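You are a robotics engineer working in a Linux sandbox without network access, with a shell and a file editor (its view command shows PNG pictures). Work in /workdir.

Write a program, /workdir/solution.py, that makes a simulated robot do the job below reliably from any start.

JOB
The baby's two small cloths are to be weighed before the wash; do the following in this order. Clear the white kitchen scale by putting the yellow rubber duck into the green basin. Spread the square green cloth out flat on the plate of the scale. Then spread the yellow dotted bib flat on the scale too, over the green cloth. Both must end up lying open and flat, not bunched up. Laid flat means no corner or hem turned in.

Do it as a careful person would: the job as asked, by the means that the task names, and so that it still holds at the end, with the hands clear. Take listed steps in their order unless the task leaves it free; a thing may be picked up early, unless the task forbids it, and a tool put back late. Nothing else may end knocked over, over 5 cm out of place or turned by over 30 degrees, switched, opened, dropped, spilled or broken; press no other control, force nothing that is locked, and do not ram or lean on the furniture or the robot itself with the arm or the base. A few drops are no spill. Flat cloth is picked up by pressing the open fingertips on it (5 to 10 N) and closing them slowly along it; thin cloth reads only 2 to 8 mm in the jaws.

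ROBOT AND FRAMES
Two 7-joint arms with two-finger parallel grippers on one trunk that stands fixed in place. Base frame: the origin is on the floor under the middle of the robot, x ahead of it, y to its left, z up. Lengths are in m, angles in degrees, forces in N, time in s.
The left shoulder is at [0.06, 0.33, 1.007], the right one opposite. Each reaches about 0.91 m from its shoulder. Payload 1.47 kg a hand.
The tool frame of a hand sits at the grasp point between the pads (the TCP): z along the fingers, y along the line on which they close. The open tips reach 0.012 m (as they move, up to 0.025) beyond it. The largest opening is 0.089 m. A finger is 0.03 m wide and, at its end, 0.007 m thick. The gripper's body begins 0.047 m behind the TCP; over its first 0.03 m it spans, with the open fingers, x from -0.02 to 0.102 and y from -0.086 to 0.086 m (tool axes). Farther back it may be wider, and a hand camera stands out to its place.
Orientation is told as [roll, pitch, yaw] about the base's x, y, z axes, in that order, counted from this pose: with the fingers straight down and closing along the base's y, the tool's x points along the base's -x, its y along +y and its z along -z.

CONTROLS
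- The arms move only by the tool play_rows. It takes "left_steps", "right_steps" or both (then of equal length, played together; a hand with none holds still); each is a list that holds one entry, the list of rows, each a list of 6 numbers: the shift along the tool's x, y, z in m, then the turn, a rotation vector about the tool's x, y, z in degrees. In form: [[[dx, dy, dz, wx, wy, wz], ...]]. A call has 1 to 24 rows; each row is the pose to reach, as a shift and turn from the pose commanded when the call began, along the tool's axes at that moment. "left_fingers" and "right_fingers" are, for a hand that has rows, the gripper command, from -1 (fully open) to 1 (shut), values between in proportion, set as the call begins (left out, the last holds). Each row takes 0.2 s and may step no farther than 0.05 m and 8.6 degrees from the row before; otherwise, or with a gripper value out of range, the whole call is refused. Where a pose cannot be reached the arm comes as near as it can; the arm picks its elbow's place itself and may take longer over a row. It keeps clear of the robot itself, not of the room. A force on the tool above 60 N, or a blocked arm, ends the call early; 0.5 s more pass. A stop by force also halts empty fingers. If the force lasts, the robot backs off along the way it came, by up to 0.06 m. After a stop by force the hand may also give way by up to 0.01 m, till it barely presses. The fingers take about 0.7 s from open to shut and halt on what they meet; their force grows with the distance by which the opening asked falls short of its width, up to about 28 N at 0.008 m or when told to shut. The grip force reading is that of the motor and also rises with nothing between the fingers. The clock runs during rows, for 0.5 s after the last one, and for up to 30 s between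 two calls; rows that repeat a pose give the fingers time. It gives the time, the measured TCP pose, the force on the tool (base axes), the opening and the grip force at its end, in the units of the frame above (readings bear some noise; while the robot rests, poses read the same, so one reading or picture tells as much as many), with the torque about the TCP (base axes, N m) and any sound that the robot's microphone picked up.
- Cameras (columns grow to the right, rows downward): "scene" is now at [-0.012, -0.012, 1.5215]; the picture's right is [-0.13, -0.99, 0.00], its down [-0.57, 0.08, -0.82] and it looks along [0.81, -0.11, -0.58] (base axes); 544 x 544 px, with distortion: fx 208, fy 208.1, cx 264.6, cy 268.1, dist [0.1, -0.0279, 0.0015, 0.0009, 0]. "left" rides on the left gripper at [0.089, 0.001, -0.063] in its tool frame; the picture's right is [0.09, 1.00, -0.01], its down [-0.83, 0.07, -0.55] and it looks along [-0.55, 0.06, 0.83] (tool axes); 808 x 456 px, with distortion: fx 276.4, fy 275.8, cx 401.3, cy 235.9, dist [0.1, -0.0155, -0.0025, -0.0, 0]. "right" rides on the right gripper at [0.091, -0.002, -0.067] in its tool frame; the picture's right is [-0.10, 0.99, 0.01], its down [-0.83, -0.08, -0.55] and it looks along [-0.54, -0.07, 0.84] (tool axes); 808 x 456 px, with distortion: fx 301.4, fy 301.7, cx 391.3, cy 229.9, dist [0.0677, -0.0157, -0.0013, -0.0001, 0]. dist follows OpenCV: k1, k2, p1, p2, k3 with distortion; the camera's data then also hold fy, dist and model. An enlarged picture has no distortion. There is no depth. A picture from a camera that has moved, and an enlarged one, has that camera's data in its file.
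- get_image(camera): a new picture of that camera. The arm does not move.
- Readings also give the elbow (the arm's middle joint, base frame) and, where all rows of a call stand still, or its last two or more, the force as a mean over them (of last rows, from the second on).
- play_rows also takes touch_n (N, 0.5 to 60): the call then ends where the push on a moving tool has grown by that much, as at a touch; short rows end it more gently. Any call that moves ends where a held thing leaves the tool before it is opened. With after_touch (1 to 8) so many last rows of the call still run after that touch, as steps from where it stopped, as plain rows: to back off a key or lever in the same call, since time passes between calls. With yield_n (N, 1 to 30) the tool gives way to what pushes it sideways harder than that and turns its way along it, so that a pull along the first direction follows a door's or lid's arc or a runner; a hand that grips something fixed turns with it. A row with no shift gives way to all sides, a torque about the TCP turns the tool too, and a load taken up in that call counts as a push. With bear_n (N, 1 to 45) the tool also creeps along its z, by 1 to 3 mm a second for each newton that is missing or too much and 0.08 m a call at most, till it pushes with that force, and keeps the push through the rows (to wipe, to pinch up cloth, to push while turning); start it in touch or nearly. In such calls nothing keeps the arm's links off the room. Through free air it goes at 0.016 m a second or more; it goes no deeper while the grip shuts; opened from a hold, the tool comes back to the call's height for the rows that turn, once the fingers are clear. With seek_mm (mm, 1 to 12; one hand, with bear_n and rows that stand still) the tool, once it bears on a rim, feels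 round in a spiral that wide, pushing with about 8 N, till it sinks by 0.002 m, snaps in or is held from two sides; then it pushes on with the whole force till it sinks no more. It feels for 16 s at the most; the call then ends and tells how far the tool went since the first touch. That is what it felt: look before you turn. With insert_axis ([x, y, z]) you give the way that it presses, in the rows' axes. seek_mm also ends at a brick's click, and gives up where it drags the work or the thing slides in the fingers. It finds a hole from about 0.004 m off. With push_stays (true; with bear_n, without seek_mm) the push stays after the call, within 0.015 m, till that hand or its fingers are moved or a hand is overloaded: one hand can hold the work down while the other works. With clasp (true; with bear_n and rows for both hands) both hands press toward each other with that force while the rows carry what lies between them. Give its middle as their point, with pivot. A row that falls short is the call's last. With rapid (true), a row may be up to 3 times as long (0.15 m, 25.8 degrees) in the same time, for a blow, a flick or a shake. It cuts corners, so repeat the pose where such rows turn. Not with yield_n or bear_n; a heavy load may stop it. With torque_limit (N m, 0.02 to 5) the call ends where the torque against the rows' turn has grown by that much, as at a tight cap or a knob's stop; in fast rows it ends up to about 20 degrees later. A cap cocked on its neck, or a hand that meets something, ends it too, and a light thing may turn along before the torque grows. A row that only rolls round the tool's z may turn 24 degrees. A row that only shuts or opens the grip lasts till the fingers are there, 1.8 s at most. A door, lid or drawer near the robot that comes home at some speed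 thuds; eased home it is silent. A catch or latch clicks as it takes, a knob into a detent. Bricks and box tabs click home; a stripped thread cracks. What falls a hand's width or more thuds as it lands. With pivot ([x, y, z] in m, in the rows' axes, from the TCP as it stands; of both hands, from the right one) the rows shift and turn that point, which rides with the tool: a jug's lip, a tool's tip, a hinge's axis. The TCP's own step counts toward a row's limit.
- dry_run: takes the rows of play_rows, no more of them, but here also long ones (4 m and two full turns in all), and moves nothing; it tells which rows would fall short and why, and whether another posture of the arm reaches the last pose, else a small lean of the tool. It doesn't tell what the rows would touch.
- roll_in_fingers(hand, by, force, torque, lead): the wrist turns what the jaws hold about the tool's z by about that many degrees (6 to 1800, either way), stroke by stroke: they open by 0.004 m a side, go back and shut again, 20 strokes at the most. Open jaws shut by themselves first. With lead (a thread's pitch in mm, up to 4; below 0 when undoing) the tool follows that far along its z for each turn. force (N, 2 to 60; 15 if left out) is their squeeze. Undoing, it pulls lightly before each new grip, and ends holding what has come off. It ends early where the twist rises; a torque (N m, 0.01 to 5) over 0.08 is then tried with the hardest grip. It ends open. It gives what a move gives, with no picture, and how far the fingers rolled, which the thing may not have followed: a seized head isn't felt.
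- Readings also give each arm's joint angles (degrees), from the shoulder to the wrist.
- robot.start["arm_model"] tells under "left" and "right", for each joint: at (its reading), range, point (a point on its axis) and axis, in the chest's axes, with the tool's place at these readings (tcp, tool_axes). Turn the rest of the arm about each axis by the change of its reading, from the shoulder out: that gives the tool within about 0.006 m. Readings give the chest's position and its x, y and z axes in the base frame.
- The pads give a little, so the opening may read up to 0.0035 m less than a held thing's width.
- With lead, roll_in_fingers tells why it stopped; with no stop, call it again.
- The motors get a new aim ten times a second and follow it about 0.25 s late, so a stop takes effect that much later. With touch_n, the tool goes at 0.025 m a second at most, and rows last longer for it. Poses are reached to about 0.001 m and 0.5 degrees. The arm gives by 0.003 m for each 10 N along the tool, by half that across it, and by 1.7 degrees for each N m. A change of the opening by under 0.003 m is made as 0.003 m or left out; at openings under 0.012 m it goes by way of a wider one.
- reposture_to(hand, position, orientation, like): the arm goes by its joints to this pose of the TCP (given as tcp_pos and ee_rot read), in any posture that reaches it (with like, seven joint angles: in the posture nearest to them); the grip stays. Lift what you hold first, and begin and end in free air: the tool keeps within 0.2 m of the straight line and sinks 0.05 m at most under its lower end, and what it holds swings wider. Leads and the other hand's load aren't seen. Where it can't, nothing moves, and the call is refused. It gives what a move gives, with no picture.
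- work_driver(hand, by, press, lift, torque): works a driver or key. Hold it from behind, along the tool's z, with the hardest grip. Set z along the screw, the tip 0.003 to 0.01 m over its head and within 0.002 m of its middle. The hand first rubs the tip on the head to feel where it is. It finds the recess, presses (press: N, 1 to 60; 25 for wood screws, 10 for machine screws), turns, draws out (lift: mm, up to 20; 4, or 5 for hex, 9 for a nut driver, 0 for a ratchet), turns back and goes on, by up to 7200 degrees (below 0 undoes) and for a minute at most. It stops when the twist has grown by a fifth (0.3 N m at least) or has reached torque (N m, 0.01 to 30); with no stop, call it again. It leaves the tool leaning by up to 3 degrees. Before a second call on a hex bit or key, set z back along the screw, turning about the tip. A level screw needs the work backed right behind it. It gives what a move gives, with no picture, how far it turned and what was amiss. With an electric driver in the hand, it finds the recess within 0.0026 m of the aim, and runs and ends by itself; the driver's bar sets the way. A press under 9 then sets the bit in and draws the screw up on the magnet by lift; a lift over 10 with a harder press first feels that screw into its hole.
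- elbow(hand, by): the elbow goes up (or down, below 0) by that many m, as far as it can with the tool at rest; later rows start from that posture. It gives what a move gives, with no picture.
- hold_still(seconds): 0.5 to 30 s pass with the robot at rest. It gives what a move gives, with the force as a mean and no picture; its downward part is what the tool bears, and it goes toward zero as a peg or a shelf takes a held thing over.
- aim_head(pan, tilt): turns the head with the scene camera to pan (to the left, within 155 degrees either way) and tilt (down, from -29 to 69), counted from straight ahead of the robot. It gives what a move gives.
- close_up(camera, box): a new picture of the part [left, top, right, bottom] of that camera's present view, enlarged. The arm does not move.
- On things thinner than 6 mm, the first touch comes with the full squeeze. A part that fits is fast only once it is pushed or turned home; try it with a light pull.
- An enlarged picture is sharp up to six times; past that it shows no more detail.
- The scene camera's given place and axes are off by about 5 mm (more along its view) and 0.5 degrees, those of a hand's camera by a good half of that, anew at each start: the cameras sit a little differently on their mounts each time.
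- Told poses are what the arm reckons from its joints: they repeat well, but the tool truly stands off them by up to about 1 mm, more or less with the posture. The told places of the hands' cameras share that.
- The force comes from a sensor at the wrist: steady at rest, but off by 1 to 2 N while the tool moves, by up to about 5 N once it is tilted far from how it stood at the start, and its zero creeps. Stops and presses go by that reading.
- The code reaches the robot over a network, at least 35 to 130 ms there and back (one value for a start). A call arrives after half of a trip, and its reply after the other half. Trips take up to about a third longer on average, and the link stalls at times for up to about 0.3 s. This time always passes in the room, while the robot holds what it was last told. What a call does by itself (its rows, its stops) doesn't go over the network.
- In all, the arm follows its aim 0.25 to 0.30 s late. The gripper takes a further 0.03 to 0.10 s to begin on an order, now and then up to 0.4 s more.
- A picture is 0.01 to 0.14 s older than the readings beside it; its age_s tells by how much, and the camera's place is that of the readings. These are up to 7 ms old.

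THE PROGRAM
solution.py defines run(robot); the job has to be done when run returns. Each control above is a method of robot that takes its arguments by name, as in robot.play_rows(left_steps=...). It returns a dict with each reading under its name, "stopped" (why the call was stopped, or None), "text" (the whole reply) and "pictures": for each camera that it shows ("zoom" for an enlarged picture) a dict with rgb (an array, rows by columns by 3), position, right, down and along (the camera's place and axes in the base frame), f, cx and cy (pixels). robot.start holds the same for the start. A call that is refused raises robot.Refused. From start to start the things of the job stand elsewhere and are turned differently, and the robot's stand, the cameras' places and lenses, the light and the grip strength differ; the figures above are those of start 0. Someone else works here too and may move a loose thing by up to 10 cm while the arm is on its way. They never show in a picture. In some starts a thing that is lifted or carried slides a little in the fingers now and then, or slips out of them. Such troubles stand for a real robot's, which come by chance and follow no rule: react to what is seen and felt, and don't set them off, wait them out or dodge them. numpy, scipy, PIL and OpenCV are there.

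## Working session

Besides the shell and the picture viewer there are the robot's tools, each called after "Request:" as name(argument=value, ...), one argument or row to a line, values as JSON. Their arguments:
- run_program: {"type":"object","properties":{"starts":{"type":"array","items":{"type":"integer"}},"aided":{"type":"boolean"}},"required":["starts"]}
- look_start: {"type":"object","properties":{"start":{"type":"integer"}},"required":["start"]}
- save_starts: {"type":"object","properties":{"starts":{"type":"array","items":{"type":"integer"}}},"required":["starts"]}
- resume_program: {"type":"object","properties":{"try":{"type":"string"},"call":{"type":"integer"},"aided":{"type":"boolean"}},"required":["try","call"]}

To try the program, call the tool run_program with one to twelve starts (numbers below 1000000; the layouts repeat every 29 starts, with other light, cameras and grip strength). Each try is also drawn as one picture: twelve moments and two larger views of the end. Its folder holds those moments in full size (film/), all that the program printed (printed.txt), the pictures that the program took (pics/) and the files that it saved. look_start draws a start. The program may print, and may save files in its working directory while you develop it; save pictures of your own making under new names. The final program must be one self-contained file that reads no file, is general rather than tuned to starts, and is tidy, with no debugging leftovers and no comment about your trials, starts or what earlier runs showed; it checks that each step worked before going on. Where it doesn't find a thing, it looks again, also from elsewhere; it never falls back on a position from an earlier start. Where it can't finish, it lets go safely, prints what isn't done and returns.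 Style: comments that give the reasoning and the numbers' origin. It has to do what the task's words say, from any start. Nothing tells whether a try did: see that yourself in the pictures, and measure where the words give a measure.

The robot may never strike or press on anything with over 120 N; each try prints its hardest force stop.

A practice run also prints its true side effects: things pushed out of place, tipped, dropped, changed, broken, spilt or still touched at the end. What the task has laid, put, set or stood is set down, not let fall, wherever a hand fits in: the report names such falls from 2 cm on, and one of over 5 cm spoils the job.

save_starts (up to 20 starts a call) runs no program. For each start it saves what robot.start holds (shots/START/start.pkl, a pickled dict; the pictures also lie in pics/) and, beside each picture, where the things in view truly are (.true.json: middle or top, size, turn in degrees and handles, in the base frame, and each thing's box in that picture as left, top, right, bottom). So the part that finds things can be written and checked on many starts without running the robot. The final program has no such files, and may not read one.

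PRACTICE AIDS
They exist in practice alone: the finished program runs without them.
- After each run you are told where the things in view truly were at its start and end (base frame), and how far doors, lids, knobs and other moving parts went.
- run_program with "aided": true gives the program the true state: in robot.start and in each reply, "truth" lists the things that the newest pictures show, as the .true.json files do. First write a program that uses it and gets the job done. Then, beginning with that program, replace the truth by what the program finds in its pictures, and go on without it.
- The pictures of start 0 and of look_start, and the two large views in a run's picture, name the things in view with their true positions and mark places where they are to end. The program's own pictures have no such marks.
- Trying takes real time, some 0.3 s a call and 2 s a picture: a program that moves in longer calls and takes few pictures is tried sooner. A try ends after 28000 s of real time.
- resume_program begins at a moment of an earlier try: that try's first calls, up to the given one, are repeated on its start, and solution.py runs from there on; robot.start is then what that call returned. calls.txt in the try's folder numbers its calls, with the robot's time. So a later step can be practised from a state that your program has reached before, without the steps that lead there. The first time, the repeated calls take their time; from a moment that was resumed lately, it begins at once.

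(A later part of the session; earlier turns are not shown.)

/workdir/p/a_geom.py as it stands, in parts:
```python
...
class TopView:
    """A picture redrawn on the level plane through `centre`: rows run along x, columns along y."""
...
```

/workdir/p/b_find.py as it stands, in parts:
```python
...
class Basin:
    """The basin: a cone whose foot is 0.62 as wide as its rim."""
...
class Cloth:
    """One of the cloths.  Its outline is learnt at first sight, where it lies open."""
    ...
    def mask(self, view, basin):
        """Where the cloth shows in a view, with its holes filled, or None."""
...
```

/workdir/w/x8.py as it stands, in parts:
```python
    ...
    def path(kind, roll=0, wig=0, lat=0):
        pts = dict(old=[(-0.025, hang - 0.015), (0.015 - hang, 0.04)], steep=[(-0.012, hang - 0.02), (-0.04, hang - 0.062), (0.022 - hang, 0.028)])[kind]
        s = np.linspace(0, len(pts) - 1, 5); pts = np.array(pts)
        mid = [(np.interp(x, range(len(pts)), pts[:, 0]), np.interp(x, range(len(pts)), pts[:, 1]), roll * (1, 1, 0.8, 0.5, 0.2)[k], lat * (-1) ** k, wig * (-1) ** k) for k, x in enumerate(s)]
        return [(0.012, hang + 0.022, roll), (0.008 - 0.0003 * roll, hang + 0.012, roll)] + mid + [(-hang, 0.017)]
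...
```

```bash
cd /workdir && cat p/c_arm.py && sed -n 1,260p p/d_job.py
```

```text
# --------------------------------------------------------------------------- the arms

TIP_REACH = 0.024        # the nearly shut fingertips end this far beyond the TCP

# Points on the gripper's skin in tool axes: fingers, their linkages, the camera and the wrist.
HAND_SKIN = np.array(
    [(x, y, z) for x in (-0.015, 0.015) for y in (-0.05, 0, 0.05) for z in (0.015, -0.02)]
    + [(x, y, z) for x in (-0.02, 0.02) for y in (-0.086, 0, 0.086) for z in (-0.047, -0.09)]
    + [(x, y, -0.047) for x in (0.05, 0.08, 0.107) for y in (-0.03, 0, 0.03)]
    + [(x, y, -0.11) for x in (-0.045, 0.045) for y in (-0.045, 0.045)])


class Arm:
    """One arm with its gripper and camera.  A pose is (TCP position, tool axes as columns)."""

    def __init__(self, robot, name):
        self.robot, self.name, self.side = robot, name, SIDE[name]
        self.shoulder = np.array([0.06, 0.33 * self.side, 1.007])
        self.reply = robot.start
        self.shut = False
        self.camera_shift = 0.0

    @property
    def position(self):
        return np.array(self.reply[self.name + '_tcp_pos'])

    @property
    def axes(self):
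        return rot('xyz', self.reply[self.name + '_ee_rot']) @ FINGERS_DOWN

    @property
    def opening(self):
        return self.reply[self.name + '_grip_width']

    @property
    def holds(self):
        """Empty jaws shut to nothing; cloth keeps them at least 0.002 apart."""
        return self.shut and self.opening > 0.001

    def attitude(self, heading, lean, roll=0):
        """Tool axes that close along `heading`, with the camera on the side of the other arm.

        `lean` tilts the hand about its closing line and so raises the camera; `roll` swings the
        fingers out along the heading, which adds reach."""
        return (rot('z', heading) @ rot('y', -roll) @ rot('z', 90 * self.side) @ rot('y', lean)
                @ FINGERS_DOWN)

    def reaches(self, pose):
        """From the arm's model: the wrist's last bend lies 0.247 behind the TCP and 0.076 to one
        side, and at most 0.649 from the shoulder; 0.01 is kept so that the elbow stays bent."""
        position, axes = pose
        wrist = position - 0.247 * axes[:, 2] - self.shoulder
        along = wrist @ axes[:, 2]
        return np.hypot(along, np.sqrt(wrist @ wrist - along ** 2) - 0.076) < 0.639

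    def pose_for(self, point, heading, lean, most_roll=40, own=(0, 0, TIP_REACH)):
        """The pose with least roll that puts the tool's point `own` at `point`, or None."""
        for roll in sorted(range(-most_roll, most_roll + 1), key=abs):
            axes = self.attitude(heading, lean, roll)
            pose = point - axes @ own, axes
            if self.reaches(pose):
                return pose
        return None

    def play(self, rows, opening=None, **options):
        if opening is not None:
            options[self.name + '_fingers'] = float(np.clip(1 - 2 * opening / 0.089, -1, 1))
            self.shut = opening == 0
        self.reply = self.robot.play_rows(**{self.name + '_steps': [rows]}, **options)
        return not self.reply['stopped']

    def follow(self, poses, step=0.04, **options):
        """Goes through the poses, `step` a row.  False if a touch or a lost load stopped it."""
        path = [(self.position, self.axes)]
        for pose in poses:
            if pose is None:
                raise Unfinished(f'the {self.name} hand cannot reach far enough')
            position, axes = path[-1]
            shift, turn = pose[0] - position, Rotation.from_matrix(axes.T @ pose[1]).as_rotvec()
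            count = 1 + int(max(np.linalg.norm(shift) / step, np.degrees(np.linalg.norm(turn)) / 8))
            path += [(position + share * shift, axes @ Rotation.from_rotvec(share * turn).as_matrix())
                     for share in np.arange(1, count + 1) / count]
        for first in range(0, len(path) - 1, 24):
            position, axes = path[first]
            rows = [np.r_[axes.T @ (p - position),
                          Rotation.from_matrix(axes.T @ a).as_rotvec(degrees=True)].tolist()
                    for p, a in path[first + 1:first + 25]]
            if not self.play(rows, **options):
                return False
        return True

    def go(self, *poses, **options):
        """A move through free air, which has to arrive."""
        self.follow(poses, **options)
        if np.linalg.norm(self.position - poses[-1][0]) > 0.03:
            raise Unfinished(f'the {self.name} arm did not get where it was sent')

    def shift(self, by, **options):
        return self.follow([(self.position + by, self.axes)], **options)

    def travel(self, pose, over, **options):
        """Rises to the height `over`, if it is lower, crosses there and comes down to the pose."""
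        corners = []
        for position, axes in (self.position, self.axes), pose:
            if position[2] < over:
                corner = at_height(position, over)
                while not self.reaches((corner, axes)):       # higher up, the reach is shorter
                    corner += 0.003 * unit(heading_of(self.shoulder - corner))
                corners.append((corner, axes))
        self.go(*corners, pose, **options)

    def touch_down(self, depth, force=2):
        """Lowers the hand by up to `depth`; True if it met something."""
        return not self.shift(-depth * UP, step=0.003, touch_n=force)

    def pressing(self, force):
        """Options for a move that keeps pushing straight down with that force."""
        return {'bear_n': force, 'insert_axis': (self.axes.T @ -UP).tolist()}

    def stay(self, rows=1, **options):
        return self.play([[0] * 6] * rows, **options)

    def picture(self):
        picture = self.robot.get_image(camera=self.name)['pictures'][self.name]
        return dict(picture, position=picture['position'] + self.camera_shift * self.axes[:, 1])


# --------------------------------------------------------------------------- the job

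STEPS = ('put the duck into the basin', 'spread the green cloth flat on the scale',
         'spread the bib flat over the green cloth')
WIDE_OPEN = 0.089
CLOTH_THICKNESS = 0.005
DUCK_GRIP_HEIGHT = 0.034     # the pads span the widest part of the body, the palm clears the head
ON_TARGET = 0.015            # about the margin of the scale's top around a cloth

# By how much a cloth falls short of its open outline.  Up to FLAT it is the ripple of a hem and the
# error of the picture; under SLACK no hem can be turned in, since the cloth bends in a loop that
# takes up more; past PLEATED it is folded over, which only hanging it up undoes.
FLAT, SLACK, PLEATED = 0.0065, 0.012, 0.032


class Pinch(NamedTuple):
    """A way to take a cloth by its edge."""
    opening: float            # between the fingertips as they come down: the pleat that they gather
    overhang: float           # how far the outer fingertip stays off the hem
    push: float


# A nearly upright hand pinches with its fingers' whole width, and the pleat keeps the edge straight.
# The bib sags more, so it needs a deeper pleat, with all of its hem in it.  A light and shallow
# pinch takes only the upper of two layers, if it is made where that one juts out.
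GREEN_PINCH = Pinch(opening=0.026, overhang=0.001, push=7)
BIB_PINCH = Pinch(opening=0.034, overhang=0.005, push=7)
LIGHT_PINCH = Pinch(opening=0.024, overhang=0.004, push=3.5)


def laying_way(hang, to_hem, height, both_ways):
    """The fingertips' way as (ahead, up) from where the middle of the cloth is to lie.

    The hem, `hang` under the fingers, lands `to_hem` ahead; then the hand backs away and down, so
    that the cloth unrolls.  It ends a finger's width up, where the pleat has room to spring open.
    The sides of a hanging bib curl toward its underside, so it would land as an arch and kink.
    `both_ways` takes that out: it is first bent the other way, and let down more steeply."""
    bend = ([(-0.014, hang - 0.02), (-0.04, hang - 0.062), (0.022 - hang, 0.028)] if both_ways
            else [(-0.025, hang - 0.015), (0.015 - hang, 0.04)])
    down = [(0.012, height), (0.008, hang + 0.012), *bend, (-0.002 - hang, 0.017)]
    up_again = [(0.015 - hang, 0.05), (-0.025, hang), (-0.01, hang + 0.03)]
    back = [(-to_hem - ahead, up) for ahead, up in down + up_again] if both_ways else []
    return back + [(to_hem + ahead, up) for ahead, up in down]


class Job:
    def __init__(self, robot):
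        self.robot = robot
        self.left, self.right = self.arms = Arm(robot, 'left'), Arm(robot, 'right')
        self.green = Cloth('green cloth', hue=135, least_chroma=0.10, nominal_area=0.018,
                           pinch=GREEN_PINCH)
        self.bib = Cloth('bib', hue=45, least_chroma=0.17, nominal_area=0.016, pinch=BIB_PINCH)
        self.counter = self.basin = self.scale = None
        self.busy = None          # the arm that is out over the work
        self.steps_done = 0

    # ---- moving about and looking

    def travel(self, arm, pose, **options):
        """One arm at a time works, and it crosses 0.15 over the counter, well over the basin."""
        if self.busy not in (None, arm):
            self.park(self.busy)
        self.busy = arm
        arm.travel(pose, self.counter + 0.15, **options)

    def park(self, arm):
        """Beside the work and out of the head camera's way."""
        arm.travel((np.array([0.40, 0.42 * arm.side, self.counter + 0.27]), arm.attitude(0, 15)),
                   self.counter + 0.18)
        if self.busy is arm:
            self.busy = None

    def look_down(self, arm, point, distance=0.25):
        """A hand camera's picture from over the point.  The camera sits at (0.09, 0, -0.065) in
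        the tool, and 21 degrees off the tool's axis lies halfway between fingers and frame."""
        sight = np.array([0.09, 0, -0.065]) + distance * rot('y', -21) @ UP
        pose = (arm.pose_for(point, 0, 21, 15, own=sight) or arm.pose_for(point, 0, 30, 50, own=sight))
        if pose is None:
            raise Unfinished('a thing lies beyond the reach of the arms')
        self.travel(arm, pose, opening=WIDE_OPEN)
        return arm.picture()

    def head_picture(self, pan=0):
        """The counter within the arms' reach, enlarged, with the hands out of the way."""
        if self.busy:
            self.park(self.busy)
        self.robot.aim_head(pan=pan, tilt=48)
        whole = self.robot.get_image(camera='scene')['pictures']['scene']
        corners = np.array([(x, y, self.counter) for x in (0.33, 1.0) for y in (-0.55, 0.55)])
        pixels = project(whole, corners @ rot('z', pan).T).clip(0, len(whole['rgb']) - 1)
        box = [int(v) for v in (*pixels.min(0), *pixels.max(0))]
        return self.robot.close_up(camera='scene', box=box)['pictures']['zoom']

    def counter_view(self, picture):
        return TopView(picture, (0.68, 0.05, self.counter), (0.38, 0.62), 0.003)

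    def search(self, name, find, picture=None, skip=0):
        """Looks for a thing with the head, then with the head turned, then with the hands.
        `picture` stands for the first look, and `skip` looks are left out."""
        looks = [lambda: picture or self.head_picture()]
        looks += [lambda pan=pan: self.head_picture(pan) for pan in (20, -20)]
        looks += [lambda arm=arm, y=y: self.look_down(arm, np.array([0.62, y, self.counter]), 0.38)
                  for arm, y in ((self.left, 0.25), (self.left, 0.05), (self.right, -0.15))]
        for look in looks[skip:]:
            found = find(look())
            if found is not None:
                return found
        raise Unfinished(f'the {name} is nowhere to be seen')

    def search_duck(self, picture=None, skip=0):
        def find(picture):
            return find_duck(picture, (0.66, 0.05, self.counter + 0.05), (0.36, 0.6), 0.003)

        return self.search('duck', find, picture, skip)[0]

    def search_cloth(self, cloth, picture=None):
        def find(picture):
            view = self.counter_view(picture)
            mask = cloth.mask(view, self.basin)
            return None if mask is None else view.points[mask].mean(0)

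        cloth.place = self.search(cloth.name, find, picture)

    def measure_scale(self, near):
        """From 0.31 up and somewhat short of the plate, the picture takes in all of the scale."""
        for offset in (-0.03, -0.01, 0), (-0.05, -0.07, 0), (-0.03, 0.06, 0):
            point = at_height(near, self.counter + SCALE_HEIGHT) + offset
            scale = find_scale(self.look_down(self.left, point, 0.31), point, self.counter)
            if scale:
                self.scale = scale
                return
        raise Unfinished('the scale is nowhere to be seen')

    def ground(self, point):
        """Height of what a thing at that point lies on."""
        return self.counter + SCALE_HEIGHT * (self.scale.distance(point) < 0)

    def room(self, view, ignore=False):
        """For each cell of a counter view, the distance to the nearest thing or edge."""
        _, saturation, value = view.colours()
        things = np.zeros_like(view.seen)
        for blob in blobs(view, (saturation * value > 0.17) | (value < 0.35)):    # coloured or dark
            things |= blob
        # The counter's white front passes for 0.06 more top; the scale stands near the real edge.
        ahead = view.points[..., 0] - self.scale.middle[0]
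        things |= grown(view, things & (ahead < -0.08), 0.06) | (ahead < -SCALE_LENGTH / 2)
        things |= self.scale.distance(view.points) < 0
        return distance_from(view, things & np.logical_not(ignore))

    def free_spot(self, view, room, aside, radius):
        """The bare patch of that radius nearest to a point `aside` to the left of the plate."""
        points = view.points[room > radius]
        if not len(points):
            raise Unfinished('there is no free patch of counter')
        return points[np.linalg.norm(points - self.scale.plate - [0, aside, 0], axis=1).argmin()]

    def survey(self):
        """Finds the counter's height and the things, and checks the left camera's mounting."""
        first = self.left.picture()
        self.left.shift([0, 0.12, 0])
        self.counter = sweep_counter(first, self.left.picture())
        for arm in self.arms:
            self.park(arm)
        picture = self.head_picture()
        self.basin = self.search(
            'basin', lambda p: find_basin(p, (0.66, 0), self.counter, (0.42, 0.65)), picture)
        for cloth in self.green, self.bib:
            self.search_cloth(cloth, picture)
        duck = self.search_duck(picture)
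        self.measure_scale(duck)

        # The pictures give the counter to within 0.01; a touch gives it to a millimetre.
        view = self.counter_view(picture)
        spot = self.free_spot(view, self.room(view), 0.17, 0.07)
        arm = self.left
        self.travel(arm, arm.pose_for(spot + 0.03 * UP, 0, 4), opening=0.026)
        arm.camera_shift = camera_shift(arm.picture(), arm.position, arm.axes)
        if not arm.touch_down(0.06):
            raise Unfinished('the counter is not where the pictures put it')
        self.counter = arm.position[2] - TIP_REACH
        return duck

    # ---- the duck

    def measure_basin(self):
        """Looks into the basin; True if the duck is in it."""
        picture = self.look_down(self.right, self.basin.foot + BASIN_HEIGHT * UP, 0.3)
        self.basin = self.search('basin', lambda p: find_basin(p, self.basin.foot, self.counter), picture)
        duck = find_duck(picture, self.basin.foot + 0.04 * UP, 0.25)
        return duck is not None and apart(duck[0], self.basin.foot) < 0.7 * self.basin.radius

    def duck_grip(self, middle, axis):
        """A pose across the duck's body that is in reach and clear of the basin, or None."""
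        point = at_height(middle, self.ground(middle) + DUCK_GRIP_HEIGHT)
        across = wrap(axis + 90, 180)
        for twist in 0, 20, -20, 40, -40:
            for lean in 18, 30, 42:
                for arm in self.right, self.left:
                    # 0.006 away from the camera: the pads' lower ends lie over the duck's middle.
                    pose = arm.pose_for(point, across + twist, lean, 25, own=(0.006, 0, 0.002))
                    way_in = [lift * UP for lift in (0, 0.03, 0.06)]
                    if pose and all(self.clears_basin((pose[0] + d, pose[1])) for d in way_in):
                        return arm, pose
        raise Unfinished('the duck lies where no hand can take it')

    def clears_basin(self, pose):
        return not self.basin.contains(pose[0] + HAND_SKIN @ pose[1].T, 0.004).any()

    def sight_duck(self, picture, near):
        """The body is widest 0.04 over what it stands on."""
        return find_duck(picture, at_height(near, self.ground(near) + 0.04), 0.2)

    def take_duck(self, middle, axis):
        """Returns the arm that holds the duck, or None.  Someone may have moved the duck, so it is
        looked at once more from just above, and the hand stops at a touch on its way down."""
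        arm, (position, axes) = self.duck_grip(middle, axis)
        self.travel(arm, (position + 0.065 * UP, axes), opening=WIDE_OPEN, step=0.03)
        now = self.sight_duck(arm.picture(), middle)
        if now is None or apart(now[0], middle) > 0.014:       # the open fingers' clearance
            return None
        arm.follow([(position, axes)], step=0.005, touch_n=3)
        if arm.position[2] < position[2] + 0.012:
            arm.stay(opening=0)
            if arm.opening > 0.04:        # the body; the head alone is narrower
                return arm
            arm.stay(opening=WIDE_OPEN)
        arm.follow([(position + 0.08 * UP, axes)], step=0.02)
        return None

    def put_duck_in_basin(self, arm):
        """Carries the duck over the rim and stands it on the basin's floor.  False if it slipped out."""
        def carry(point, **options):
            return arm.follow([(point, axes)], **options) and arm.opening > 0.02

        axes = arm.axes
        over = self.counter + self.basin.height + DUCK_GRIP_HEIGHT + 0.025
        if not (carry(at_height(arm.position, over), step=0.02)
                and carry(at_height(self.basin.foot, over), step=0.03)):
            return False
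        self.basin = find_basin(arm.picture(), self.basin.foot, self.counter) or self.basin
        floor = self.basin.foot + (0.004 + DUCK_GRIP_HEIGHT) * UP
        if not carry(at_height(floor, over - 0.01), step=0.02):
            return False
        arm.follow([(floor - 0.01 * UP, axes)], step=0.005, touch_n=3)
        if arm.opening > 0.02 and arm.position[2] > floor[2] + 0.03:
            raise Unfinished('the hand met something on its way into the basin')
        arm.stay(opening=min(arm.opening + 0.018, WIDE_OPEN))
        return True

    def clear_scale(self, duck):
        """Moves the duck, which is thought to be at `duck`, till it is seen in the basin."""
        self.measure_basin()
        false_leads = 0
        for _ in range(10):
            picture = self.look_down(self.right, at_height(duck, self.ground(duck)), 0.26)
            seen = self.sight_duck(picture, duck)
            if seen and apart(seen[0], duck) > 0.05:        # seen too much from the side to measure
                duck = seen[0]
                continue
            arm = seen and self.take_duck(*seen)
```

```bash
cd /workdir && sed -n 261,540p p/d_job.py && cat p/z_dev.py
```

```text
            if arm:
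                if not self.put_duck_in_basin(arm):
                    self.let_go(arm)
                if self.measure_basin():
                    return
            false_leads = 0 if seen else false_leads + 1
            duck = self.search_duck(skip=max(0, false_leads - 1))
        raise Unfinished('the duck could not be held')

    # ---- the cloths

    def look_at(self, cloth):
        """How the cloth lies, seen from straight over it by the left hand."""
        for _ in range(4):
            point = at_height(cloth.place, self.bed(cloth, cloth.place) + CLOTH_THICKNESS / 2)
            view = TopView(self.look_down(self.left, point), point, 0.16, 0.001)
            mask = cloth.mask(view, self.basin)
            if mask is None:
                self.search_cloth(cloth)
                continue
            cloth.place = view.points[mask].mean(0)
            if cloth is self.bib and not self.on_green(cloth, cloth.place):
                if area(view, mask & is_green(*view.colours())) > 0.0008:       # half of its neck
                    self.green.place = cloth.place      # the green cloth has come along under it
            if apart(cloth.place, point) < 0.03:      # else frame or fingers may cut part of it off
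                if cloth.outline is None:
                    cloth.learn(view, mask)
                return Sighting(cloth, view, mask)
        raise Unfinished(f'the {cloth.name} cannot be made out')

    def on_green(self, cloth, point):
        return cloth is self.bib and apart(point, self.green.place) < 0.07

    def bed(self, cloth, point):
        """Height of what the cloth lies on when it is at that point."""
        return self.ground(point) + CLOTH_THICKNESS * self.on_green(cloth, point)

    def may_press(self, pose, opening):
        """True if the pose is in reach, clear of the basin, and the fingertips miss the button."""
        if pose is None or not self.clears_basin(pose):
            return False
        tip = pose[0] + TIP_REACH * pose[1][:, 2]
        across, along, _ = abs(at_height(self.scale.button - tip, 0) @ pose[1])
        return across > 0.03 or along > opening / 2 + 0.026

    def plan_lay(self, cloth, edge, goal, pinch):
        """(arm, pinch pose, lifting poses, laying poses) that take the cloth by this edge and
        spread it around `goal`, square to the scale; None if no hand can."""
        inward, across = unit(edge.inward), unit(edge.inward + 90)
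        outer = edge.point - pinch.overhang * inward
        for _ in range(6):       # beside the scale, the outer finger's back must not land on it
            back = outer - 0.013 * inward + np.outer([-0.015, 0.015], across)
            if self.scale.distance(back).min() < 0 < self.scale.distance(edge.point):
                outer = outer + 0.0025 * inward
        grip = outer + pinch.opening / 2 * inward
        grip[2] = self.ground(grip) + CLOTH_THICKNESS * self.on_green(cloth, cloth.place)
        hang = edge.length - (outer - edge.point) @ inward - pinch.opening     # fingertips to hem
        bed = self.bed(cloth, goal)
        high = max(bed, grip[2], self.counter + SCALE_HEIGHT) + hang + 0.022
        # Rising toward the cloth's middle peels it off instead of dragging it.
        lift = [grip + 0.005 * inward + 0.04 * UP, at_height(grip + 0.05 * inward, high)]
        to_hem = edge.length / 2
        if self.on_green(cloth, goal):      # a hem that lands beyond the green one would roll it up
            to_hem = min(to_hem, self.green.size.min() / 2 - 0.003)
        way = laying_way(hang, to_hem, high - bed, both_ways=cloth is self.bib)
        turns = sorted((wrap(self.scale.heading + 90 * k - edge.inward) for k in range(4)), key=abs)
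        for turn, lean, arm in itertools.product(turns[:3], (0, 4, 8, 12), self.arms):
            ahead = unit(edge.inward + turn)
            lay = [at_height(goal, bed + up) + along * ahead for along, up in way]
            heading = wrap(edge.inward + turn / 2, 180) - turn / 2
            # With more than 4 degrees of roll the inner finger would miss the cloth.
            first = arm.pose_for(grip, heading, lean, 4)
            poses = ([arm.pose_for(point, heading, lean) for point in lift]
                     + [arm.pose_for(point, heading + turn, lean) for point in lay])
            if self.may_press(first, pinch.opening) and all(p and self.clears_basin(p) for p in poses):
                return arm, first, poses[:3], poses[3:]
        return None

    def press_on(self, cloth, seen, arm, pose, opening, push):
        """Sets the fingertips on the cloth.  False if it no longer lies as it was seen."""
        self.travel(arm, (pose[0] + 0.035 * UP, pose[1]), opening=opening, step=0.03)
        view = TopView(arm.picture(), seen.view.points.mean((0, 1)), 0.16, 0.002)
        mask = cloth.mask(view, self.basin)
        if mask is None or np.percentile(seen.distance(view.points[mask]), 90) > 0.012:
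            return False
        return arm.touch_down(0.05) and arm.stay(4, **arm.pressing(push))

    def best_edges(self, cloth, seen):
        """A fold opens when the cloth hangs from the edge opposite, so whole edges come first, the
        one nearest the robot foremost, and one that has just left the cloth creased comes later.
        Of a bib on the green cloth, the edge that juts out the most comes first."""
        def drawback(edge):
            if self.on_green(cloth, cloth.place):
                return (edge.point - self.green.place) @ unit(edge.inward)
            failed = (seen.worst_gap > SLACK and cloth.last_held is not None
                      and abs(wrap(edge.inward - cloth.last_held)) < 45)
            return edge.gap + 0.002 * abs(edge.inward) / 90 + 0.005 * failed

        return sorted(seen.edges, key=drawback)

    def lay(self, cloth, seen, goal):
        """One try at spreading the cloth around `goal`, or at getting it within reach for that."""
        pinch = LIGHT_PINCH if self.on_green(cloth, cloth.place) else cloth.pinch
        plans = (self.plan_lay(cloth, edge, goal, pinch) for edge in self.best_edges(cloth, seen))
        plan = next(filter(None, plans), None)
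        if plan is None:
            if cloth is self.green and apart(self.bib.place, cloth.place) < 0.25:
                self.slide_nearer(self.bib, 0.37)       # it lies in the way
            self.slide_nearer(cloth, 0.19)
            return
        arm, first, lifting, laying = plan
        if self.press_on(cloth, seen, arm, first, pinch.opening, pinch.push):
            arm.stay(opening=0)
            cloth.last_held = heading_of(seen.middle - first[0])
            if arm.holds and arm.follow(lifting, step=0.013) and arm.holds:
                arm.follow(laying, step=0.010)
                cloth.place, cloth.last_held = goal, heading_of(goal - laying[-1][0])
            else:
                arm.shift(0.015 * UP)       # opening where they press, the fingers would drag it
            arm.stay(opening=0.042)
        arm.shift(0.04 * UP, step=0.02)

    def smooth(self, cloth, seen):
        """Draws pleats out by opening the fingers while they press lightly on the cloth, first at
        the side that falls short and then at the opposite one.  Returns how the cloth lies then."""
        for turn in 0, 2, 0:
            if not FLAT < seen.worst_gap < PLEATED:
                break
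            edge = seen.edges[(np.argmax([e.gap for e in seen.edges]) + turn) % 4]
            inward, across = unit(edge.inward), unit(edge.inward + 90)
            opening = min(0.06, WIDE_OPEN - seen.worst_gap - 0.008)
            aside = np.clip((seen.worst_point - edge.point) @ across, -0.03, 0.03)
            point = edge.point + (0.009 + opening / 2) * inward + aside * across
            point[2] = self.bed(cloth, cloth.place)
            poses = ((arm, arm.pose_for(point, wrap(edge.inward, 180), lean, 3))
                     for lean in range(0, 25, 4) for arm in self.arms)
            arm, pose = next((p for p in poses if self.may_press(p[1], WIDE_OPEN)), (None, None))
            if arm is None:
                continue
            if self.press_on(cloth, seen, arm, pose, opening, 4):
                arm.stay(5, opening=opening + seen.worst_gap + 0.008, **arm.pressing(4))
            arm.shift(0.04 * UP, step=0.015)
            seen = self.look_at(cloth)
        return seen

    def room_for(self, cloth, seen):
        """A view of the counter, and the room in it for a cloth that has just been seen."""
        picture = self.head_picture()
        self.search_cloth(cloth, picture)
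        error = at_height(seen.centroid - cloth.place, 0)       # of the head camera, hereabouts
        cloth.place = seen.centroid
        view = self.counter_view(dict(picture, position=picture['position'] + error.clip(-0.02, 0.02)))
        itself = (seen.distance(view.points) < 0.009) & (self.scale.distance(view.points) > 0)
        return view, self.room(view, itself & (not self.on_green(cloth, cloth.place)))

    def slide_nearer(self, cloth, aside):
        """Draws a cloth that lies beyond the reach of an upright hand to the left of the scale,
        with two fingertips pressed on it, along the two-legged way that keeps clearest of things."""
        seen, arm = self.look_at(cloth), self.left
        view, room = self.room_for(cloth, seen)
        start = at_height(seen.centroid, self.counter)
        goal = self.free_spot(view, room, aside, 0.095)
        body = seen.points[::37] - start

        def cost(via):
            way = np.r_[np.linspace(start, via, 12), np.linspace(via, goal, 12)]
            tight = np.exp(-view.sample(room, way[:, None] + body) / 0.005).sum(1)
            return tight.mean() + 3 * (apart(start, via) + apart(via, goal))

        via = min((start + [x, y, 0] for x in np.arange(-0.2, 0.04, 0.01)
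                   for y in np.arange(-0.03, 0.25, 0.01)), key=cost)
        # Leaning toward the shoulder about the closing line keeps both fingertips down.
        outward = heading_of(start - arm.shoulder)
        for lean in range(20, 50, 2):
            poses = [arm.pose_for(point - 0.03 * unit(outward), outward + 90, lean, 0, own=(-0.013, 0, 0.021))
                     for point in (start + 0.025 * UP, via, goal)]
            if all(poses):
                break
        else:
            raise Unfinished(f'the {cloth.name} lies out of reach')
        self.travel(arm, poses[0], opening=0.055)
        if arm.touch_down(0.04):
            arm.stay(3, **arm.pressing(5))
            level = [(at_height(position, arm.position[2]), axes) for position, axes in poses[1:]]
            arm.follow(level, step=0.01, **arm.pressing(5))
            cloth.place = goal
        arm.shift(0.03 * UP, step=0.015)

    def settled(self, cloth, goal, within):
        """Looks at the cloth and smooths it if it is in its place.  Returns (done, how it lies)."""
        seen = self.look_at(cloth)
        if apart(seen.middle, goal) < within:
            seen = self.smooth(cloth, seen)
        return seen.worst_gap < SLACK and apart(seen.middle, goal) < within, seen

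    def spread(self, cloth, goal):
        """Lays the cloth, again and again if need be, till it is seen flat around `goal`."""
        for _ in range(10):
            done, seen = self.settled(cloth, goal, ON_TARGET)
            if done:
                return
            self.lay(cloth, seen, goal)
        raise Unfinished(f'the {cloth.name} does not come to lie flat')

    def set_bib_aside(self):
        """Spreads the bib on the bare counter, where handling it cannot upset the green cloth."""
        for _ in range(10):
            seen = self.look_at(self.bib)
            if not self.on_green(self.bib, seen.middle) and self.scale.distance(seen.middle) > 0.05:
                seen = self.smooth(self.bib, seen)
                if seen.worst_gap < SLACK:
                    return
            self.lay(self.bib, seen, self.free_spot(*self.room_for(self.bib, seen), 0.2, 0.105))
        raise Unfinished('the bib cannot be spread out beside the scale')

    def cover_green(self):
        """Lays the bib over the green cloth.  True if both then lie flat in their place."""
        for _ in range(6):
            done, seen = self.settled(self.bib, self.scale.plate, ON_TARGET + 0.01)
            if self.on_green(self.bib, self.bib.place):
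                return done and self.green_lies_flat_under(seen)
            if seen.worst_gap > SLACK:
                self.set_bib_aside()
            else:
                self.lay(self.bib, seen, self.green.place)
        return False

    def green_lies_flat_under(self, bib):
        """The green cloth shows along the bib's sides, at its corners and through its neck."""
        shown = is_green(*bib.view.colours()) & ~self.basin.hides(bib.view)
        middle, _, gaps = self.green.fit(bib.view, shown, hidden=grown(bib.view, bib.mask, 0.002))
        return gaps.max() < SLACK and apart(middle, self.scale.plate) < ON_TARGET + 0.01

    # ---- the whole

    def let_go(self, arm):
        """Sets down what the hand still holds, and opens it."""
        if arm.shut:
            arm.stay(opening=0)       # after a slip, the fingers may not have met yet
            if arm.holds:
                arm.touch_down(arm.position[2] - self.counter)
            arm.stay(opening=WIDE_OPEN)

    def work(self):
        self.clear_scale(self.survey())
        for attempt in range(4):
            self.steps_done = 1
            if attempt:       # pulling at the bib where it lies would crumple the cloth under it
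                self.set_bib_aside()
            self.measure_scale(self.scale.plate)
            # The bib will lie 0.01 nearer than the green cloth; half of that centres the pair.
            self.spread(self.green, self.scale.plate + 0.005 * unit(self.scale.heading))
            self.steps_done = 2
            if self.cover_green():
                self.steps_done = 3
                return
        raise Unfinished('the bib does not come to lie flat')

    def withdraw(self):
        if self.busy:
            self.let_go(self.busy)
            self.park(self.busy)


def run(robot):
    job = Job(robot)
    for part in job.work, job.withdraw:
        try:
            part()
        except (Unfinished, robot.Refused) as trouble:
            print(f'Stopped: {trouble}.')
    left_over = STEPS[job.steps_done:]
    print('Not done: ' + '; '.join(left_over) + '.' if left_over else 'Done.')


# ---- development wrapper (not part of the final program)
import pickle, json, traceback, time as _time
_run = run
def _f(x):
    if isinstance(x, (float, np.floating)): return '%.4g' % x
    if isinstance(x, np.ndarray): return '[' + ' '.join('%.3f' % v for v in x) + ']' if x.ndim == 1 else 'M'
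    if isinstance(x, (tuple, list)): return '(' + ','.join(map(_f, x)) + ')'
    if isinstance(x, dict): return 'pic' if 'rgb' in x else str({k: _f(v) for k, v in x.items()})
    if isinstance(x, (Arm, Cloth)): return x.name
    if isinstance(x, (Job, TopView)): return ''
    if isinstance(x, Sighting): return f'mid {_f(x.middle)} worst {x.worst_gap*1e3:.0f} edges ' + ' '.join(f'{e.inward:.0f}:{e.gap*1e3:.1f}' for e in x.edges)
    if isinstance(x, (Basin, Scale)): return _f(list(vars(x).values()))
    return str(x)
def run(robot):
    LOG = open('log.txt', 'w', buffering=1); S = dict(t=0, n=0, tag='', d=0); T = {}; SH = []
    def log(*a): print(f"{S['n']:3d} {S['t']:6.1f}", *a, file=LOG)
    class P:
        Refused = robot.Refused; start = robot.start
        def __getattr__(s, n):
            def f(**k):
                r = getattr(robot, n)(**k); S['n'] += 1; S['t'] = r.get('time', S['t'])
                t = r.get('truth') or []
                for x in (t.get('things', []) if isinstance(t, dict) else t): T[x['name']] = x
                for p in (r.get('pictures') or {}).values(): SH.append((f"{S['n']}", p, json.loads(json.dumps(T)), S['tag']))
                if n == 'play_rows':
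                    h = 'left' if 'left_steps' in k else 'right'
                    log('   .', h[0], len(k[h + '_steps'][0]), r[h + '_tcp_pos'], r[h + '_ee_rot'], r[h + '_force'], r[h + '_grip_width'], r[h + '_grip_force'], [round(x) for x in r[h + '_joint angles']], (r['stopped'] or '')[:75], *[l[:200] for l in r['text'].split('\n') if 'out of reach' in l or 'sound' in l])
                return r
            return f
    def truth(n):
        t = T.get(n)
        if not t or 'kitchen scale pan' not in T: return ''
        pan = T['kitchen scale pan']; e = (np.mean(t['own_corners'], 0) - pan['top']) @ rot('z', pan['yaw'] + 90)
        return f"TRUE {n[:4]} open {t['lies_open']} top {1e3*(t['top_z']-pan['top'][2]):.0f} e {1e3*e[0]:.0f},{1e3*e[1]:.0f}"
    def wrapf(f, n):
        def g(*a, **k):
            S['tag'] = n; r = f(*a, **k); x = ''
            if n == 'look_at': x = truth('wiping cloth') + (' ' + truth('baby bib') if a[1].name == 'bib' else '')
            if n == 'survey': x = f"counter {a[0].counter:.4f} shift {a[0].left.camera_shift:.4f} " + str(T.get('drip basin', {}).get('foot_top_z'))
            if n == 'plan_lay': log(n, _f(a[2]), '->', r and _f([r[0], r[1][0]]))
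            else: log(n, _f(a[1]) if len(a) > 1 else '', '->', _f(r), x)
            return r
        return g
    for n in vars(Job).copy():
        if n in ('survey search_duck measure_basin take_duck put_duck_in_basin look_at plan_lay lay slide_nearer free_spot press_on green_lies_flat_under set_bib_aside cover_green'.split()): setattr(Job, n, wrapf(getattr(Job, n), n))
    for n in 'sweep_counter find_basin find_duck find_scale'.split(): globals()[n] = wrapf(globals()[n], n)
    try: globals().get('experiment', lambda r, *a: _run(r))(P(), log, T)
    except Exception: log(traceback.format_exc()); print('CRASH')
    finally: pickle.dump(SH, open('shots.pkl', 'wb'))
```

```bash
cd /workdir && ls; ls runs 2>/dev/null | tail -8; cat w/lg.py; cat w/tv.py; awk 'length>100{print FILENAME": "FNR": "length}' p/[a-d]_*.py
```

```text
mk.sh
p
p_old
pics
runs
shots
solution.py
start0
w
027_start9
028_start16
029_start10
029_start29
029_start41
029_start45
029_start48
029_start9
import sys,glob,re
# lg.py run [starts] : one compact line per cloth look
for f in sorted(glob.glob(f'runs/{sys.argv[1]}_*/log.txt')):
    s=f.split('start')[1].split('/')[0]
    if len(sys.argv)>2 and s not in sys.argv[2].split(','): continue
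    o=s+':'; ws=[]; plan='-'
    for l in open(f):
        p=l.split()
        if len(p)<3: continue
        if p[2]=='.': m=re.search(r'\] ([\d.]+) ([\d.]+)',l); ws.append(float(m[1]))
        elif p[2]=='survey': m=re.search(r'counter (\S+) shift (\S+) \[?([\d.]*)',l); o+=f' dz{1e3*(float(m[1])-float(m[3] or m[1])):+.0f}'
        elif p[2]=='take_duck': o+=' D' if p[-1]!='None' else ' d-'
        elif p[2]=='put_duck_in_basin' and p[-1]=='False': o+='slip'
        elif p[2]=='slide_nearer': o+=' slide'
        elif p[2]=='plan_lay' and p[-1]!='None': ws=[]; plan=l.split('-> (')[1][0]+'%.0f'%float(l.split('],')[1].split(',')[0])
        elif p[2]=='lay': o+=f"<{plan} w{min(ws)*1e3:.1f}>"; plan='-'
        elif p[2]=='look_at':
            t=re.findall(r'open (\S+) top (\S+) e (\S+)',l); g=re.search(r'worst (\d+)',l)[1]
            if t and float(t[-1][1])<-5 and t[-1][0]=='1.0': o+=f' {p[3][0].upper()}'
            else: o+=f" #{p[0]}{p[3][0]}:g{g}"+(f"/{t[-1][0]}/t{t[-1][1]}/{t[-1][2]}"+(f"(G{t[0][0]})" if len(t)>1 and t[0][0]!='1.0' else '') if t else '')
        elif p[2]=='press_on': o+=' p' if p[-1]=='True' else ' PRESS-FAIL'
        elif p[2]=='green_lies_flat_under' and p[-1]!='True': o+=' GREEN-BAD'
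        elif p[2]=='cover_green': o+=' OK |' if p[-1]=='True' else ' BAD |'
        elif p[2]=='UNF': o+=' '+' '.join(p[2:])
        if 'out of reach' in l: o+=' REACH'
        if 'Traceback' in l: o+=' CRASH'
    print(o)
# tv.py cols run:start:call,call... -> rectified top views around the pan (far side up)
import sys,glob,pickle; sys.path.insert(0,'.')
exec(open('p/a_geom.py').read())
from PIL import Image
ims=[]; cols=int(sys.argv[1])
for spec in sys.argv[2:]:
    r,s,c=spec.split(':')
    for n,p,t,tag in pickle.load(open(f'runs/{r}_start{s}/shots.pkl','rb')):
        if n not in c.split(','): continue
        pan=np.array(t['kitchen scale pan']['top'])
        d=p['position']+p['along']*0.25
        if apart(d,pan)>0.13: pan=at_height(t['baby bib']['centre'],pan[2]-0.017)
        v=TopView(p,at_height(pan,pan[2]+0.007),0.11,0.001); im=np.ascontiguousarray(v.rgb.clip(0,255).astype(np.uint8)[::-1,::-1])
        cv2.putText(im,f'{s}#{n}',(3,14),0,0.45,(255,0,0),1); ims.append(im)
while len(ims)%cols: ims.append(ims[0]*0)
Image.fromarray(np.vstack([np.hstack(ims[i:i+cols]) for i in range(0,len(ims),cols)])).save('w/o.png')
p/b_find.py: 83: 101
p/b_find.py: 84: 103
p/b_find.py: 161: 101
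p/b_find.py: 171: 111
p/b_find.py: 173: 102
p/b_find.py: 178: 104
p/b_find.py: 191: 102
p/b_find.py: 235: 105
p/c_arm.py: 81: 102
p/d_job.py: 23: 101
p/d_job.py: 77: 103
p/d_job.py: 188: 106
p/d_job.py: 231: 105
p/d_job.py: 335: 103
p/d_job.py: 412: 103
p/d_job.py: 418: 101
p/d_job.py: 435: 110
```

```bash
cd /workdir && python3 w/lg.py 029 10; grep -n -B4 "press_on.*False" runs/029_start10/log.txt | cut -c1-220
```

```text
10: dz+2 D G p<l0 w5.6> #46g:g2/1.0/t7/3,-0 B p<l7 w4.4> #62b:g15/0.98/t20/-5,-0 PRESS-FAIL #67b:g15/0.98/t20/-5,-0 p #75b:g11/0.99/t16/-5,-1 p #83b:g10/1.0/t16/-11,-1 OK | #85b:g10/1.0/t16/-11,-1 PRESS-FAIL<l28 w24.0> #94b:g12/1.0/t16/-11,-1 p<l29 w3.6> B #117g:g2/1.0/t6/-10,-1 B p<l22 w4.4> #133b:g5/1.0/t15/-19,-1 OK |
70- 60  124.4 lay bib -> None 
71- 61  127.2    . l 6 [0.4849, 0.1239, 0.9488] [0.3, 20.8, 90.2] [-0.4, 0.0, 0.1] 0.0884 0.1 [69, -4, -50, 126, 21, 52, -84] 
72- 62  127.2 look_at bib -> mid [0.479 0.063 0.792] worst 15 edges 25:0.8 115:7.0 -155:4.3 -65:2.3 TRUE wipi open 1.0 top 7 e 4,0 TRUE baby open 0.98 top 20 e -5,-0
73- 63  130.8    . l 12 [0.4827, 0.0562, 0.849] [0.0, 0.0, 24.9] [-0.1, -0.1, 0.2] 0.0596 0.1 [74, 20, -44, 118, 19, 48, -136] 
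74: 64  130.8 press_on bib -> False 
--
98- 86  167.9    . l 8 [0.4025, 0.4204, 1.0378] [0.0, 15.1, 89.9] [-0.2, 0.1, 0.5] 0.0888 0.1 [43, -38, -52, 125, -14, 81, -90] 
99- 89  168.9 free_spot  -> [0.480 0.267 0.768] 
100- 89  168.9 plan_lay ([0.419 0.032 0.792],28,0.1446,0.0006157) -> (left,[0.426 0.035 0.814])
101- 90  173.2    . l 17 [0.4234, 0.0356, 0.8473] [0.2, -0.4, 117.8] [-0.5, 0.4, 0.3] 0.024 0.1 [54, 10, -16, 126, 4, 44, -26] 
102: 91  173.2 press_on bib -> False 
```

```bash
cd /workdir && cat > w/pf.py <<'E'
import sys,pickle; sys.path.insert(0,'.')
exec(''.join(open(f'p/{n}.py').read() for n in ('a_geom','b_find','c_arm','d_job')))
from PIL import Image
sh={n:(p,t) for n,p,t,tag in pickle.load(open('runs/029_start10/shots.pkl','rb'))}
bib=Cloth('bib',45,0.17,0.016,None); basin=Basin(np.array([5,5,0.7]),0.1)
row=[]
for n in '62','64','85','91':
    p,t=sh[n]; v=TopView(p,np.array([0.479,0.063,0.792]),0.12,0.001)
    m=bib.mask(v,basin); im=np.ascontiguousarray(v.rgb.clip(0,255).astype(np.uint8))
    if m is not None: cv2.drawContours(im,cv2.findContours(m.astype(np.uint8),0,1)[0],-1,(255,0,0),1)
    row.append(im[::-1,::-1])
Image.fromarray(np.hstack(row)).save('w/o.png')
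E
python3 w/pf.py
```

```text
(no output)
```

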